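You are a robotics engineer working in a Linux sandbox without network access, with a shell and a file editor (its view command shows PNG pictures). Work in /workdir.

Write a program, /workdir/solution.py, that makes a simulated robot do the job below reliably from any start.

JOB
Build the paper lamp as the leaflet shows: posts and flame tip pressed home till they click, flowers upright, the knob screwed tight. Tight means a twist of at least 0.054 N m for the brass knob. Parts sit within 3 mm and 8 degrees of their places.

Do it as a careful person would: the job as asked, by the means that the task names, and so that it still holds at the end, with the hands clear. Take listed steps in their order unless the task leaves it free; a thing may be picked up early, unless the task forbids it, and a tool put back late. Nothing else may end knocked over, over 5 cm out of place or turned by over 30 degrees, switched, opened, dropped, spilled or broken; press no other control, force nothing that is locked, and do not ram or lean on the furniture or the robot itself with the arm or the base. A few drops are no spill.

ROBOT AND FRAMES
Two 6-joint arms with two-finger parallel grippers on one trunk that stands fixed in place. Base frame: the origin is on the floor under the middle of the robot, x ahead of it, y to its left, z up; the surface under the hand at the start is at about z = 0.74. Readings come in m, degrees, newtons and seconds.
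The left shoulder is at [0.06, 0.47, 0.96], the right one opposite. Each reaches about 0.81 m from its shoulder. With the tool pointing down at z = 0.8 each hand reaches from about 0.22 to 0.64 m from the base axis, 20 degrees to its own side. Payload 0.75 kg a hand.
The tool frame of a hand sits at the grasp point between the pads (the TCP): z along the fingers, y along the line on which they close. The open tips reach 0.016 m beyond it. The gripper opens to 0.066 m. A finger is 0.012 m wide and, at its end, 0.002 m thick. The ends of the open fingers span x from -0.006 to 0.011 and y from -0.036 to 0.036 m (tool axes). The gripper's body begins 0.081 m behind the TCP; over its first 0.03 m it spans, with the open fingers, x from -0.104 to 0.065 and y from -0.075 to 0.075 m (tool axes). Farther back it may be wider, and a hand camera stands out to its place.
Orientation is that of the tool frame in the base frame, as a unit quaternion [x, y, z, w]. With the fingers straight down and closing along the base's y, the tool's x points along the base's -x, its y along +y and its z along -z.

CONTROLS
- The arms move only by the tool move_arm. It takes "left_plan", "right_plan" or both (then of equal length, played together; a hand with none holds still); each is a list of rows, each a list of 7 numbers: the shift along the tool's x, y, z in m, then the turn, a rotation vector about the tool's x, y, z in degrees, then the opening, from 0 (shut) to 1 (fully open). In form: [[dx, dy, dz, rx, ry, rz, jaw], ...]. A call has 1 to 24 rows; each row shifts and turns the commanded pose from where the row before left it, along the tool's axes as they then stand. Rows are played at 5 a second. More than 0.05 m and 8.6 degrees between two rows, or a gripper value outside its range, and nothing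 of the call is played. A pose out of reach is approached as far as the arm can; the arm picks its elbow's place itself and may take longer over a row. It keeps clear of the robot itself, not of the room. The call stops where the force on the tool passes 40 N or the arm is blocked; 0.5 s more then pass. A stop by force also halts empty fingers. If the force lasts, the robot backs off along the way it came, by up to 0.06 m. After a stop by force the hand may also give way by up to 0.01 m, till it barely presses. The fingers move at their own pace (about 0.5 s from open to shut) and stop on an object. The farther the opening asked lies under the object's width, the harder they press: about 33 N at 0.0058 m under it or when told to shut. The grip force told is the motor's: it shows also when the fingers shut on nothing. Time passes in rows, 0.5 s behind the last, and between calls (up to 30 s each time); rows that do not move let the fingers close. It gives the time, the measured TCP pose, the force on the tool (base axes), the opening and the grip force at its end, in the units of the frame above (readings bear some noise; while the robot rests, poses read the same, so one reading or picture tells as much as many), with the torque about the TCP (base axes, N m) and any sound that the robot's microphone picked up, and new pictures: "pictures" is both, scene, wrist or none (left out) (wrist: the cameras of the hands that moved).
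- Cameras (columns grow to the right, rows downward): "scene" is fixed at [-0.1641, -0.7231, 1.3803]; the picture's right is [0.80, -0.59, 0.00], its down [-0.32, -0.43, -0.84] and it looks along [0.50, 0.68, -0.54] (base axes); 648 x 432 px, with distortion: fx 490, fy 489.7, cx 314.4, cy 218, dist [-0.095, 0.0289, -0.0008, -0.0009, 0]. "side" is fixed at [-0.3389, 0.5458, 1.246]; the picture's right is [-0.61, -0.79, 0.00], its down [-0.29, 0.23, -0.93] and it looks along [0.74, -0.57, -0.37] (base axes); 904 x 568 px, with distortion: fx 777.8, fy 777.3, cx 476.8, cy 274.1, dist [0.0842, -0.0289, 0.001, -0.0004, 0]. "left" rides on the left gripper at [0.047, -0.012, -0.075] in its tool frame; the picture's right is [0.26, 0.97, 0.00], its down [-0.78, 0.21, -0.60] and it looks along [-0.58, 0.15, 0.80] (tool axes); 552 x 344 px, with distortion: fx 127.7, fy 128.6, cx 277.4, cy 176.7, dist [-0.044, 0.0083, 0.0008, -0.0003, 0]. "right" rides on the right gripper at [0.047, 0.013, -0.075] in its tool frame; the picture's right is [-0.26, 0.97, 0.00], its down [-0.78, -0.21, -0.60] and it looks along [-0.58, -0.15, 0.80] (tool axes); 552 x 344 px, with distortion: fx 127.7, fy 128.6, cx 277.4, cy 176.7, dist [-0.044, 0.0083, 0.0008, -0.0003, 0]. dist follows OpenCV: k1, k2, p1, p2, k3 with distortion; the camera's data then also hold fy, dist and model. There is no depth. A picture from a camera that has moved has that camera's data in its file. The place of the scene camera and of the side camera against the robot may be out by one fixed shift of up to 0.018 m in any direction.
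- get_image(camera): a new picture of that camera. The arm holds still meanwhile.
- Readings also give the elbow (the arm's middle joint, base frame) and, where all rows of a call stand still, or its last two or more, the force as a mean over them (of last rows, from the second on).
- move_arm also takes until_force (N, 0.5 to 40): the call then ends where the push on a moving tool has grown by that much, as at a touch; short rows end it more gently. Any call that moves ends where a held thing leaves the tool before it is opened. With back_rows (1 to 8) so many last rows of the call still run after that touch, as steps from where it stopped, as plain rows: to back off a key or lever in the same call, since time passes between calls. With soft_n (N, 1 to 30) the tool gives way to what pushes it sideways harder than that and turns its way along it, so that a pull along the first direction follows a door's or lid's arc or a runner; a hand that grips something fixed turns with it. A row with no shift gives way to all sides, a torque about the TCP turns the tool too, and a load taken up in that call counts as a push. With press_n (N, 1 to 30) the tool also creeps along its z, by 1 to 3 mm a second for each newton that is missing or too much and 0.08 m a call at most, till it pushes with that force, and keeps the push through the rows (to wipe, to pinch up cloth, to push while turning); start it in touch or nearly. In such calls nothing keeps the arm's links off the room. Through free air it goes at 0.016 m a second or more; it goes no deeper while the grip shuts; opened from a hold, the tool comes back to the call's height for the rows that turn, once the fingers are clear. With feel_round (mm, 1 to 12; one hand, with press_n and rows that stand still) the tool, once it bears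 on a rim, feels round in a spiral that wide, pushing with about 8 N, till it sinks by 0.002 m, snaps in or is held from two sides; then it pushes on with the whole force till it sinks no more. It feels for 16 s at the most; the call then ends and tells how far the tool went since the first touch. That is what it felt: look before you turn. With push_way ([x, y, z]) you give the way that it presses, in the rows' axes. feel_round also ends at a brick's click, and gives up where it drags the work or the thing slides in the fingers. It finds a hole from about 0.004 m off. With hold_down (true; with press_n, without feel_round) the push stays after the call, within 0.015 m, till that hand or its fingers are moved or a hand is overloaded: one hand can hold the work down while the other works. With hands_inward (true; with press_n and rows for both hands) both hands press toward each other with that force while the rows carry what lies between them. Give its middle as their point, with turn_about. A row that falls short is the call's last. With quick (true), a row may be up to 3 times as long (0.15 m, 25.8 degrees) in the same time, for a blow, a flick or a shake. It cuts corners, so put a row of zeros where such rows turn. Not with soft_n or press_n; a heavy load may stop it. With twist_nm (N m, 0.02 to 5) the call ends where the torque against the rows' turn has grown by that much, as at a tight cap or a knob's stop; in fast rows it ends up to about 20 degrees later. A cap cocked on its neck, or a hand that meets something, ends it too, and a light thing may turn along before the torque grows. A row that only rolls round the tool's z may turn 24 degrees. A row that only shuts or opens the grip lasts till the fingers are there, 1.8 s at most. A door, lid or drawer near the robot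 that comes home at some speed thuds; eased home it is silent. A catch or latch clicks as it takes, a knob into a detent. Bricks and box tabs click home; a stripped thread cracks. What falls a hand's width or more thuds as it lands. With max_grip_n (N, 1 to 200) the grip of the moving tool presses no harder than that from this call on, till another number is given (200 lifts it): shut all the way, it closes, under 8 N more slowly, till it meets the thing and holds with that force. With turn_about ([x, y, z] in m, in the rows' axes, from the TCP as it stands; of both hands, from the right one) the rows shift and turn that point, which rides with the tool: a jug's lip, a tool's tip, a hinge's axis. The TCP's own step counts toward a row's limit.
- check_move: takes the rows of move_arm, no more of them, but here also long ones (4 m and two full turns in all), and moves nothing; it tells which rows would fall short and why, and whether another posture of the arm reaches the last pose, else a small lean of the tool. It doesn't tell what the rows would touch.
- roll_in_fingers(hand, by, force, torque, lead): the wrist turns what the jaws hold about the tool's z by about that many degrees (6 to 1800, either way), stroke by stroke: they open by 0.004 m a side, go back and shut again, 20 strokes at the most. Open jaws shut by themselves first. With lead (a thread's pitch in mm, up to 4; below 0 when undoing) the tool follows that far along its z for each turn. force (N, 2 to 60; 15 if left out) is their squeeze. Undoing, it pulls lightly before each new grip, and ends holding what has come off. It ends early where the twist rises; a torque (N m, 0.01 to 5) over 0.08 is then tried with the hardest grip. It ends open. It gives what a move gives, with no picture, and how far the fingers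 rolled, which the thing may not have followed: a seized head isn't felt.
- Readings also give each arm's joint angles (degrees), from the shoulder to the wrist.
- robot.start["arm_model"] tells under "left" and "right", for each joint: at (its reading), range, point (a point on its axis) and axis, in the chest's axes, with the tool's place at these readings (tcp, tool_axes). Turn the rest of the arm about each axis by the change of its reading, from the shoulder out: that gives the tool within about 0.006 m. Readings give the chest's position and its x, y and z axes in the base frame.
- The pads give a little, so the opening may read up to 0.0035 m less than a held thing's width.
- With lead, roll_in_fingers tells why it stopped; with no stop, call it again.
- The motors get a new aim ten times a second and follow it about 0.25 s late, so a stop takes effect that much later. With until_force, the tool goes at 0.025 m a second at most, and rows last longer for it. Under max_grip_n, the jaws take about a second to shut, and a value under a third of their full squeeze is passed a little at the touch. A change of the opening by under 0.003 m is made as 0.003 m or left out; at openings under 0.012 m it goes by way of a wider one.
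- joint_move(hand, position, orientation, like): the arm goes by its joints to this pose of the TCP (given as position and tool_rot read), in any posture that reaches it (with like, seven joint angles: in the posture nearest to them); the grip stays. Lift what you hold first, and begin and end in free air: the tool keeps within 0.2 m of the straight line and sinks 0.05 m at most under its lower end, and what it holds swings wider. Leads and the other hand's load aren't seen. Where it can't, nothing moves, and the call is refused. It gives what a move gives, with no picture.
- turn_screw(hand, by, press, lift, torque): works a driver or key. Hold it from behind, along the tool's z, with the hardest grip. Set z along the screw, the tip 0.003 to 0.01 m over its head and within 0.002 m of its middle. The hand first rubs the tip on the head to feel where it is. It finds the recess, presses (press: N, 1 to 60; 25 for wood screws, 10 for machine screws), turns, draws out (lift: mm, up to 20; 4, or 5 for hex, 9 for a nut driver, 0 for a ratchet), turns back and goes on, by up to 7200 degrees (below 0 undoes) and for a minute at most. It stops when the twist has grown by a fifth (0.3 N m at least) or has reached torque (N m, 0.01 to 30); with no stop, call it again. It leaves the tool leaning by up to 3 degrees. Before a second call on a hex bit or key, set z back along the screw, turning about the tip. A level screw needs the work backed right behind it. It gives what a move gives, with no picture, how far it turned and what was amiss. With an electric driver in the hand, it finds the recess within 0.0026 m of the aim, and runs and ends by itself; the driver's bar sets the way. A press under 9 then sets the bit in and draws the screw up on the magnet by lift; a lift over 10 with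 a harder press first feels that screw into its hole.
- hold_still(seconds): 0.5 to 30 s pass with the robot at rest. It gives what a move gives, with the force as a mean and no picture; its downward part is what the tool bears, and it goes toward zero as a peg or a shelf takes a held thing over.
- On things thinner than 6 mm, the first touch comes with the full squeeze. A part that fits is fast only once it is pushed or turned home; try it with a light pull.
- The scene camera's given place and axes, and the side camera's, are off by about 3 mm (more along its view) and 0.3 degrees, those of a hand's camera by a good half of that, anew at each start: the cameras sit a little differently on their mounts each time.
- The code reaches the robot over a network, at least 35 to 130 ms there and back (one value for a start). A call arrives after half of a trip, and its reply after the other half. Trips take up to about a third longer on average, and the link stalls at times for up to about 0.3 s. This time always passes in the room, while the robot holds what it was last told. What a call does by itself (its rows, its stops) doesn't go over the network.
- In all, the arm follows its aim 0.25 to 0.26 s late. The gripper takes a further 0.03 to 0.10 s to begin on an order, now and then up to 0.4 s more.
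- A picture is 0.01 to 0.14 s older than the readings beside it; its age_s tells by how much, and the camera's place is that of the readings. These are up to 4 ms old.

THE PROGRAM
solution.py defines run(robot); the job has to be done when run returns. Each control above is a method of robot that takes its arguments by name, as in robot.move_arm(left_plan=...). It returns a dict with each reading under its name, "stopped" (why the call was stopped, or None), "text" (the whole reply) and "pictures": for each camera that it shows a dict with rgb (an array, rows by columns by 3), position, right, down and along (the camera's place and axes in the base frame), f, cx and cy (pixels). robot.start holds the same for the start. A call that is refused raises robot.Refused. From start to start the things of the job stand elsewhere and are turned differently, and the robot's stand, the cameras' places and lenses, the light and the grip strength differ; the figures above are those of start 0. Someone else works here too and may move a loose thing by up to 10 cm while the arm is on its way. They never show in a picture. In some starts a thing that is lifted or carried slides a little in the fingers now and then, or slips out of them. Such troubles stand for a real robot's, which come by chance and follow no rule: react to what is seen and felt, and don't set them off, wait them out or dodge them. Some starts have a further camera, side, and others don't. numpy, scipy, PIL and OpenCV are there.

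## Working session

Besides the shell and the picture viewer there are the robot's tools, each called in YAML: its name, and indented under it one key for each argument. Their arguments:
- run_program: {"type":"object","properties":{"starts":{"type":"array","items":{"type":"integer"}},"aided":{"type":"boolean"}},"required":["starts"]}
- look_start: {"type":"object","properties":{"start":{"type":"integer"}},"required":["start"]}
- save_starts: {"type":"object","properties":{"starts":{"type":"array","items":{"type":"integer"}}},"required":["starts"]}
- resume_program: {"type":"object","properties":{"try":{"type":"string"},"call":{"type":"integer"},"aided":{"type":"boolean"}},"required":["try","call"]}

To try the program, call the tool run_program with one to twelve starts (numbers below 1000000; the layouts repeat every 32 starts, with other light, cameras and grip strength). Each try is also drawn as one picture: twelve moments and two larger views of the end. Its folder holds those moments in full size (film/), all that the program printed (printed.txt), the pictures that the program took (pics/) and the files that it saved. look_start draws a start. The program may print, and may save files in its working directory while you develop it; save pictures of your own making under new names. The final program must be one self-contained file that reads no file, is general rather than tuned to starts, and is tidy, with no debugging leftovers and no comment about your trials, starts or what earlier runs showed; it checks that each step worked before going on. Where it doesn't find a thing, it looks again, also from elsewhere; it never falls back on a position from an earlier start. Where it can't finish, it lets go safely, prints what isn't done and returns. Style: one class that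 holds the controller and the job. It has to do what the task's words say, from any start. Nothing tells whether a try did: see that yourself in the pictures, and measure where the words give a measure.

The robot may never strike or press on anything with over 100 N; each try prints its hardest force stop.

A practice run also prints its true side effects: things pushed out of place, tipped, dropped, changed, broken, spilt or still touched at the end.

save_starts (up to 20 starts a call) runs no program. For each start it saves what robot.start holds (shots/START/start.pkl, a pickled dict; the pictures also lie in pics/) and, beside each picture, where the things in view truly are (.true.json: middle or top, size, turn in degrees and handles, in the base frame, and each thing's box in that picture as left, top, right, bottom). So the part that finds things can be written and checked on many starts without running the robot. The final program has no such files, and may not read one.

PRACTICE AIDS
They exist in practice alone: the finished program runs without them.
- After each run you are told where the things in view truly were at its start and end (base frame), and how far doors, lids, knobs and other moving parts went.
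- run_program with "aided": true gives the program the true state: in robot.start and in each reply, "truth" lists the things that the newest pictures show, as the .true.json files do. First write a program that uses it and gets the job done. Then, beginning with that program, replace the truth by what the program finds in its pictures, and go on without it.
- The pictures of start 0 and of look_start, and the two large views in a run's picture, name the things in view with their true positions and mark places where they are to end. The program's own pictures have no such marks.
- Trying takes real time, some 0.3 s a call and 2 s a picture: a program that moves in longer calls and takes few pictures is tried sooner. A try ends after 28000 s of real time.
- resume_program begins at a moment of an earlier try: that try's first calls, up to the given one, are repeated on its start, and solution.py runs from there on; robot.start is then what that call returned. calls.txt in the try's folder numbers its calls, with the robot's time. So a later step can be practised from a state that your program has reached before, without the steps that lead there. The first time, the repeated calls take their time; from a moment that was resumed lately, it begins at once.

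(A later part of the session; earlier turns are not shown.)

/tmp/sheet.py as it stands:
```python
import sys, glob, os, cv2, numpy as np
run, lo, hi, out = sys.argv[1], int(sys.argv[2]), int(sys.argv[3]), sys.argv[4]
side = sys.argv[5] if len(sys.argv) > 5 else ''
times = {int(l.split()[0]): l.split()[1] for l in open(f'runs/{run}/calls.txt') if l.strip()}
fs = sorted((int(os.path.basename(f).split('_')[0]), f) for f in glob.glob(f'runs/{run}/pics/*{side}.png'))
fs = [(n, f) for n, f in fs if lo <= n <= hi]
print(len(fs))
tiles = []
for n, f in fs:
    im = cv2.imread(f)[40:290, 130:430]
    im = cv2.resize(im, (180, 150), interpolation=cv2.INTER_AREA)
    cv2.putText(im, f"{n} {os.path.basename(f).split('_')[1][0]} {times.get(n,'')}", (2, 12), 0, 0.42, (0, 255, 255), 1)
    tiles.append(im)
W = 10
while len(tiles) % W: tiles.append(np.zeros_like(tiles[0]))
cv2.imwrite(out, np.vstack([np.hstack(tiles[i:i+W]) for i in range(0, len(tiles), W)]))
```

View /tmp/s1022.png

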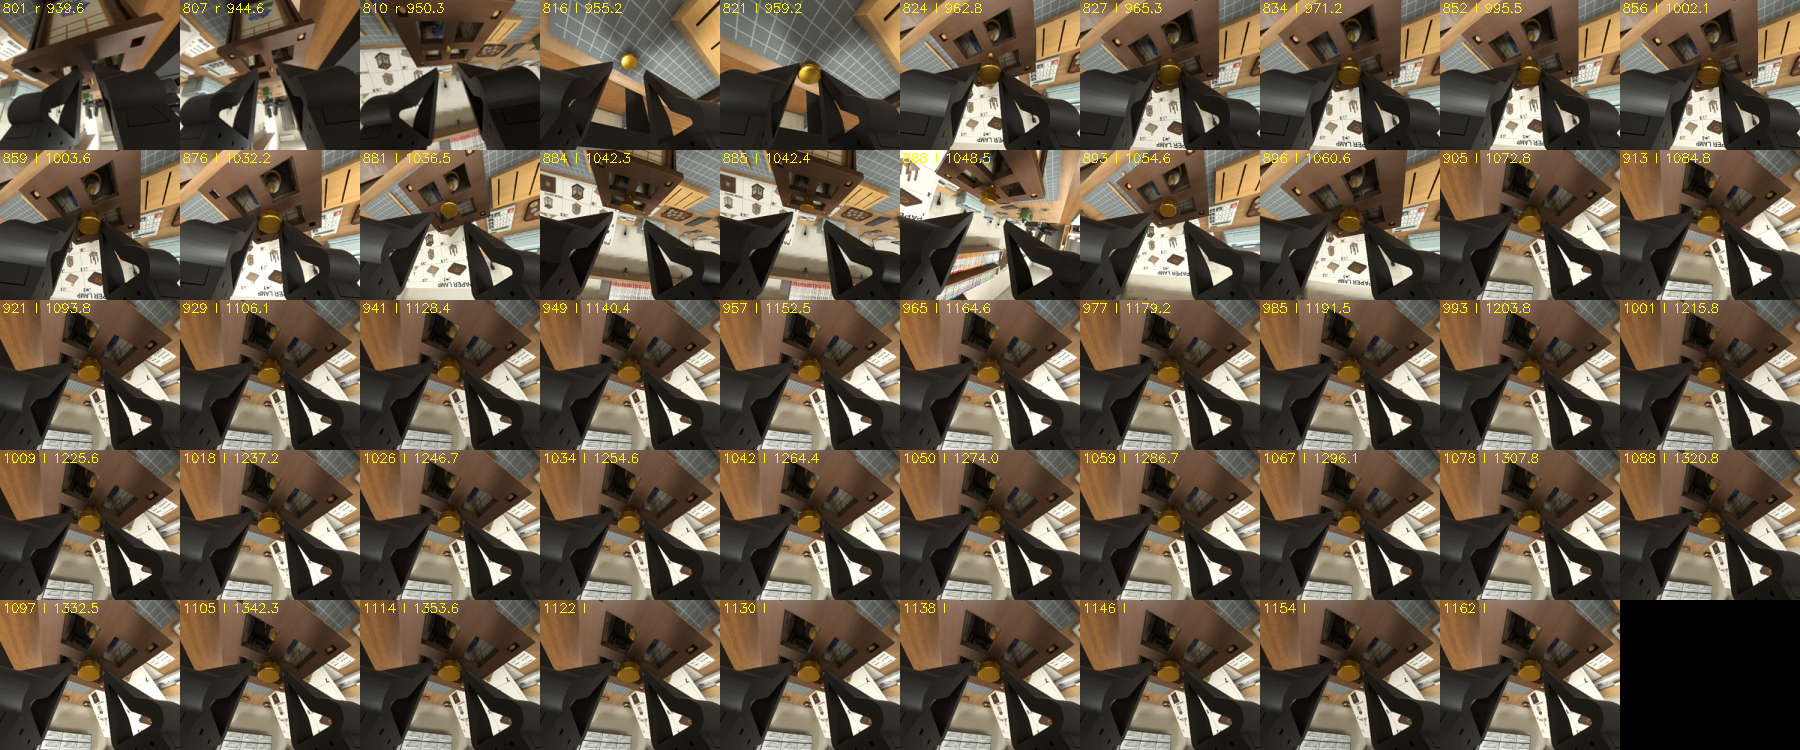

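View /tmp/s1023.png

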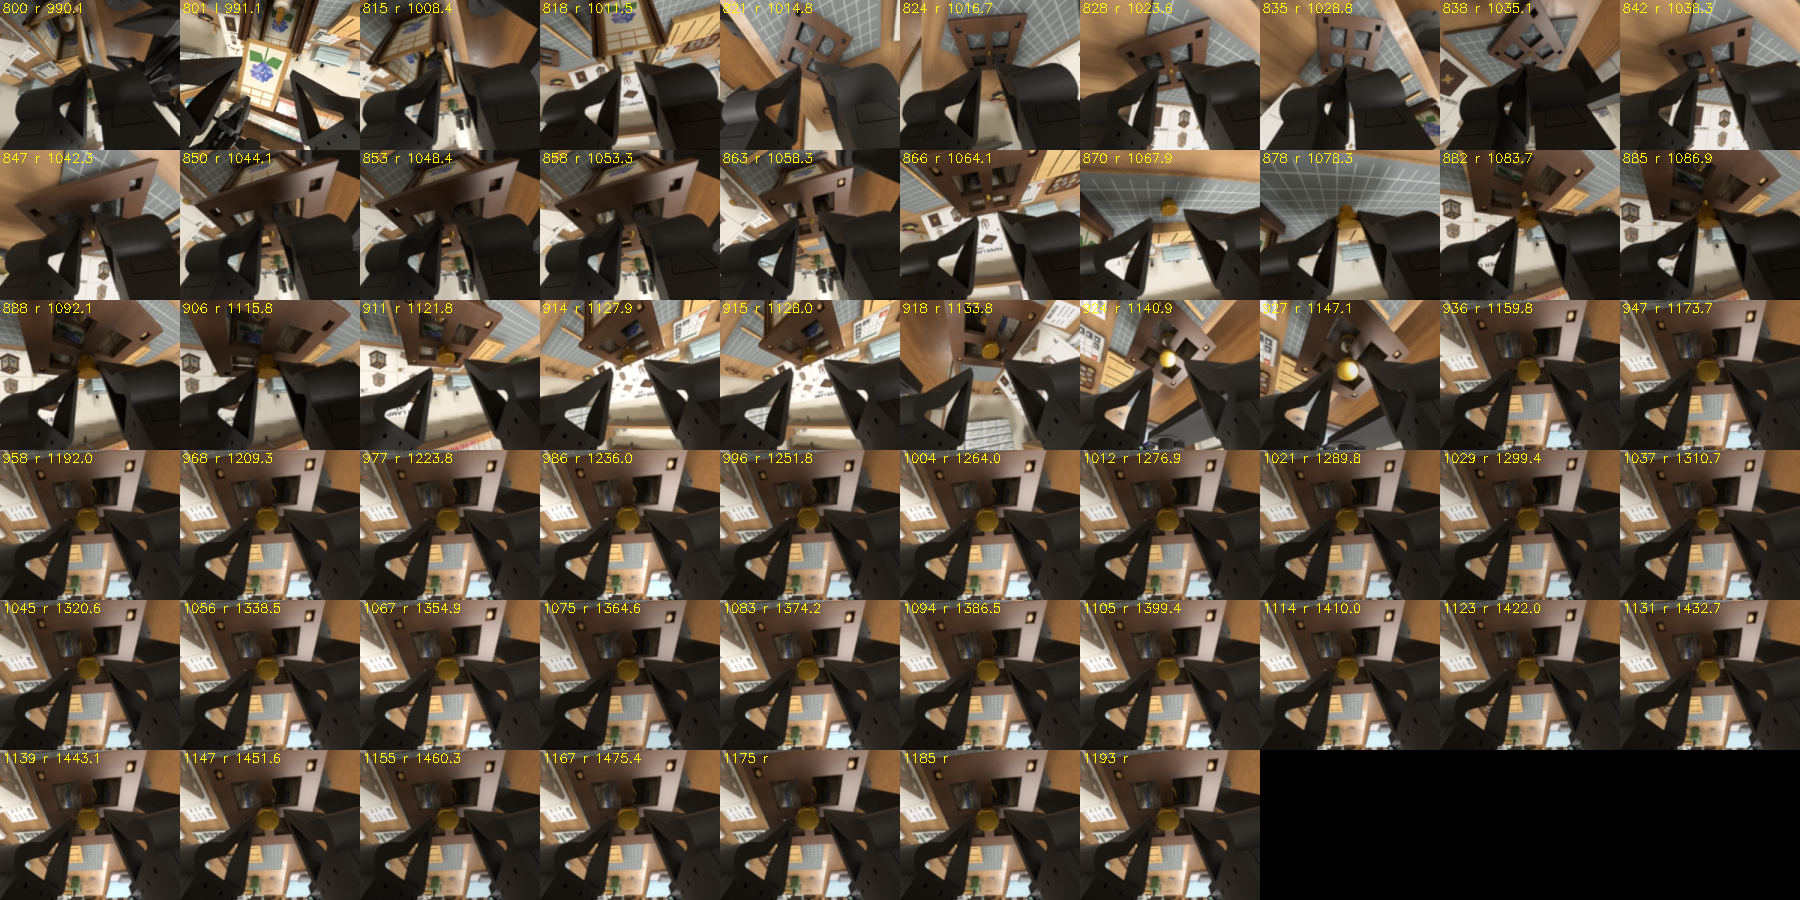

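```bash
cd /workdir && python3 /tmp/sheet.py 053_start1022 720 810 /tmp/s1022.png right
python3 - <<'E'
import glob, cv2, numpy as np
tiles=[]
for s in range(1021,1032):
    f=sorted(glob.glob(f'/workdir/runs/053_start{s}/film/*.png'))[-1]
    im=cv2.imread(f); h,w=im.shape[:2]
    im=im[int(h*0.28):int(h*0.68), int(w*0.27):int(w*0.57)]
    im=cv2.resize(im,(400,356),interpolation=cv2.INTER_CUBIC)
    cv2.putText(im,str(s),(4,18),0,0.6,(0,255,255),2)
    tiles.append(im)
tiles.append(np.zeros_like(tiles[0]))
cv2.imwrite('/tmp/ends.png',np.vstack([np.hstack(tiles[i:i+4]) for i in range(0,12,4)]))
E
```

```text
14
```

View /tmp/s1022.png

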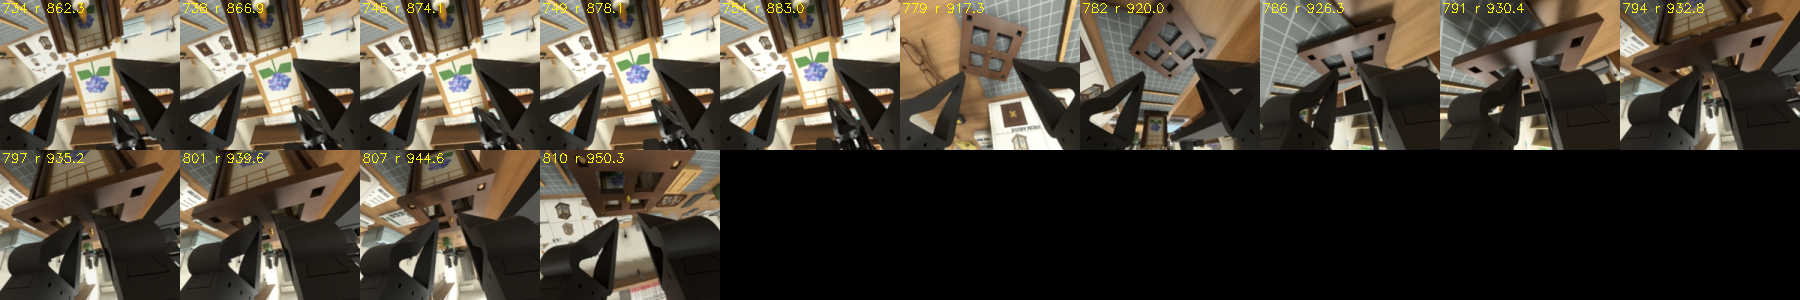

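View /tmp/ends.png

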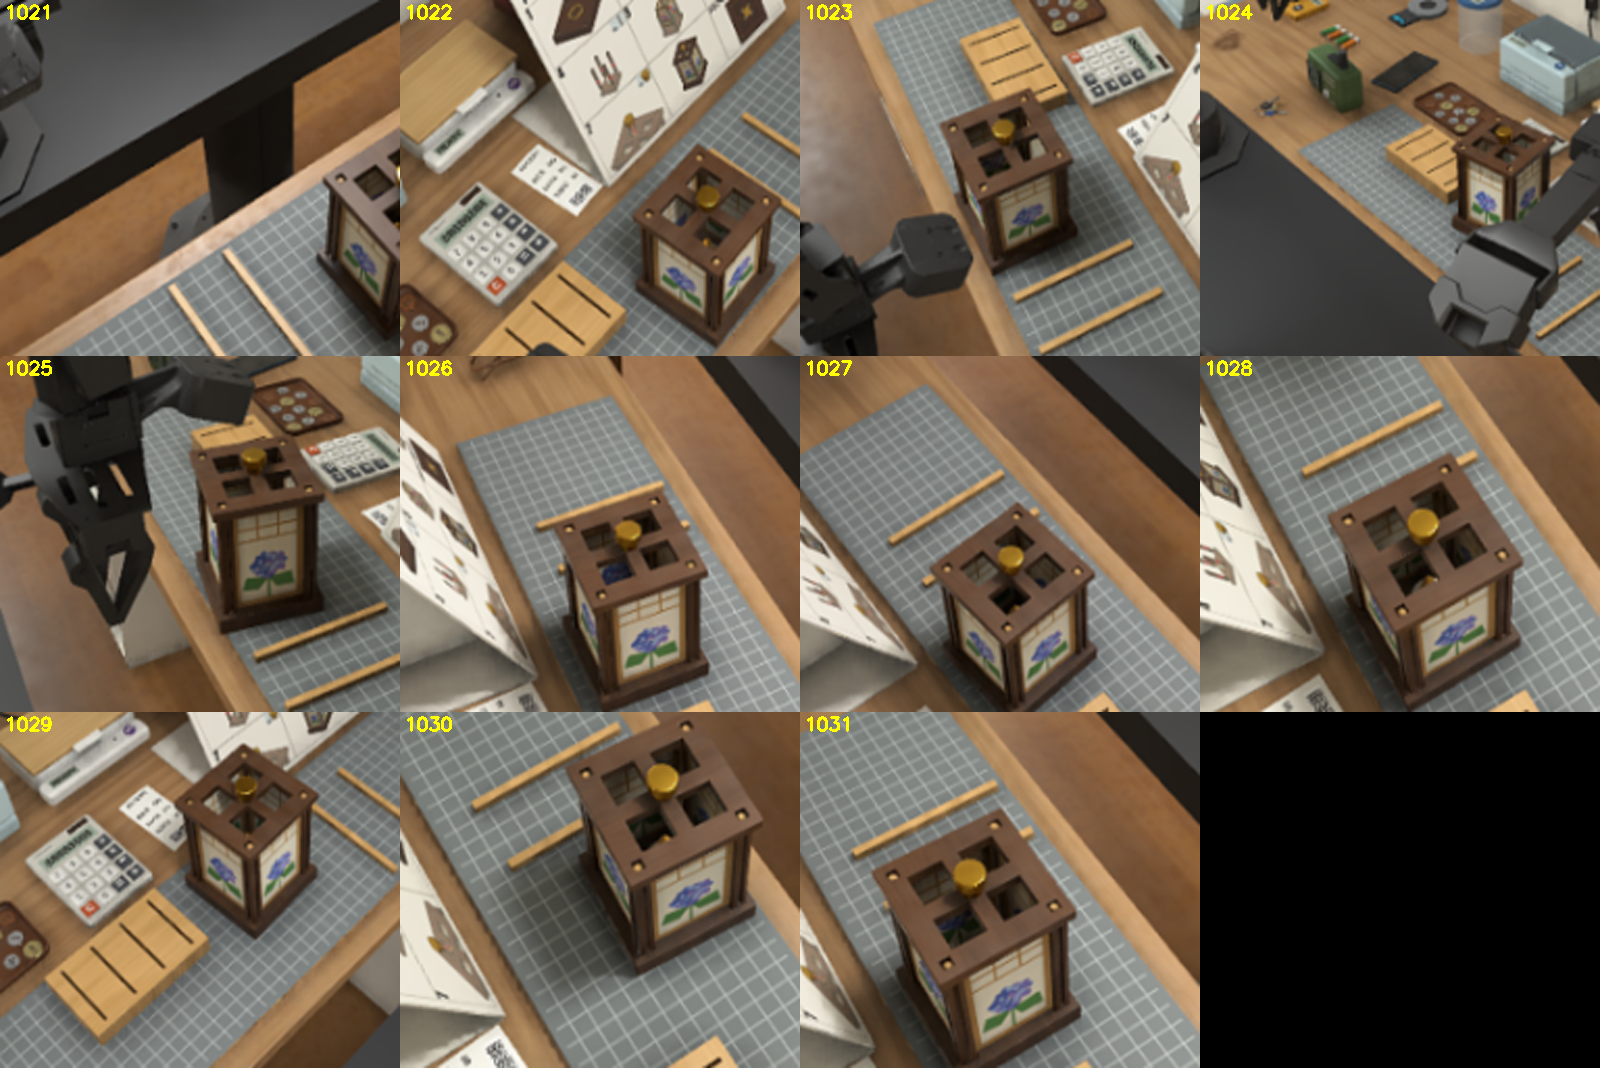

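```bash
cd /workdir && python3 /tmp/sheet.py 053_start1022 0 720 /tmp/s1022.png right
```

```text
53
```

View /tmp/s1022.png

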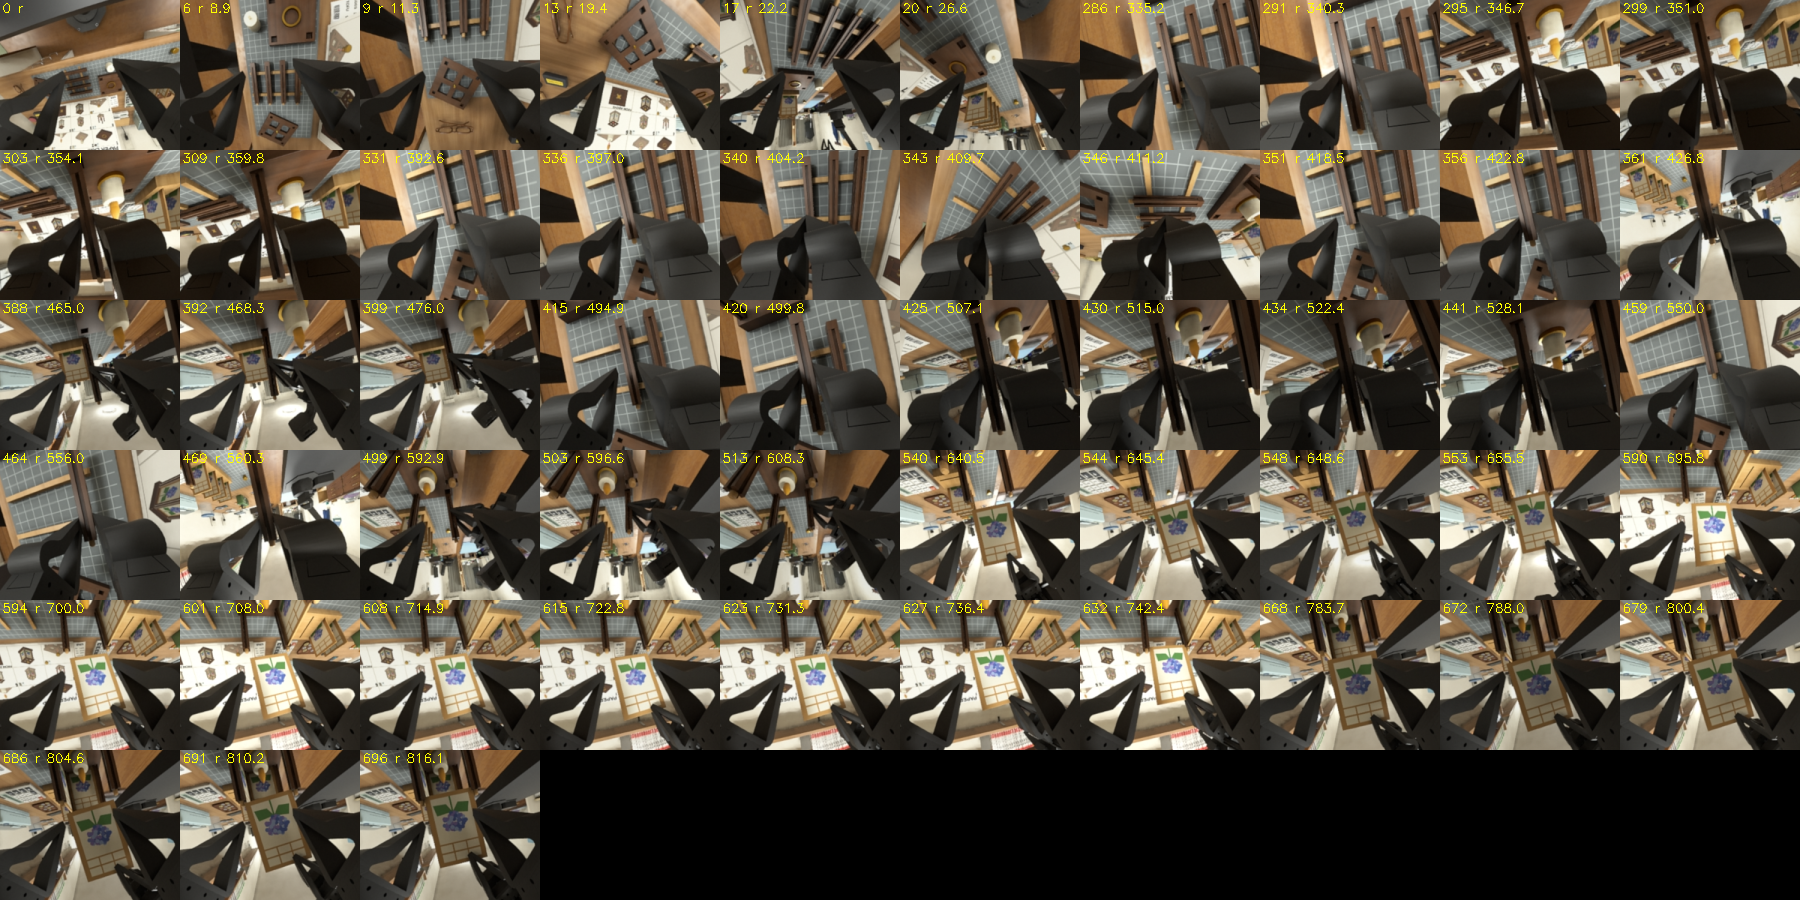

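```bash
cd /workdir && cmp solution.py runs/053_start1031/solution.py && echo "solution.py is the file that was tried"
```

```text
solution.py is the file that was tried
```

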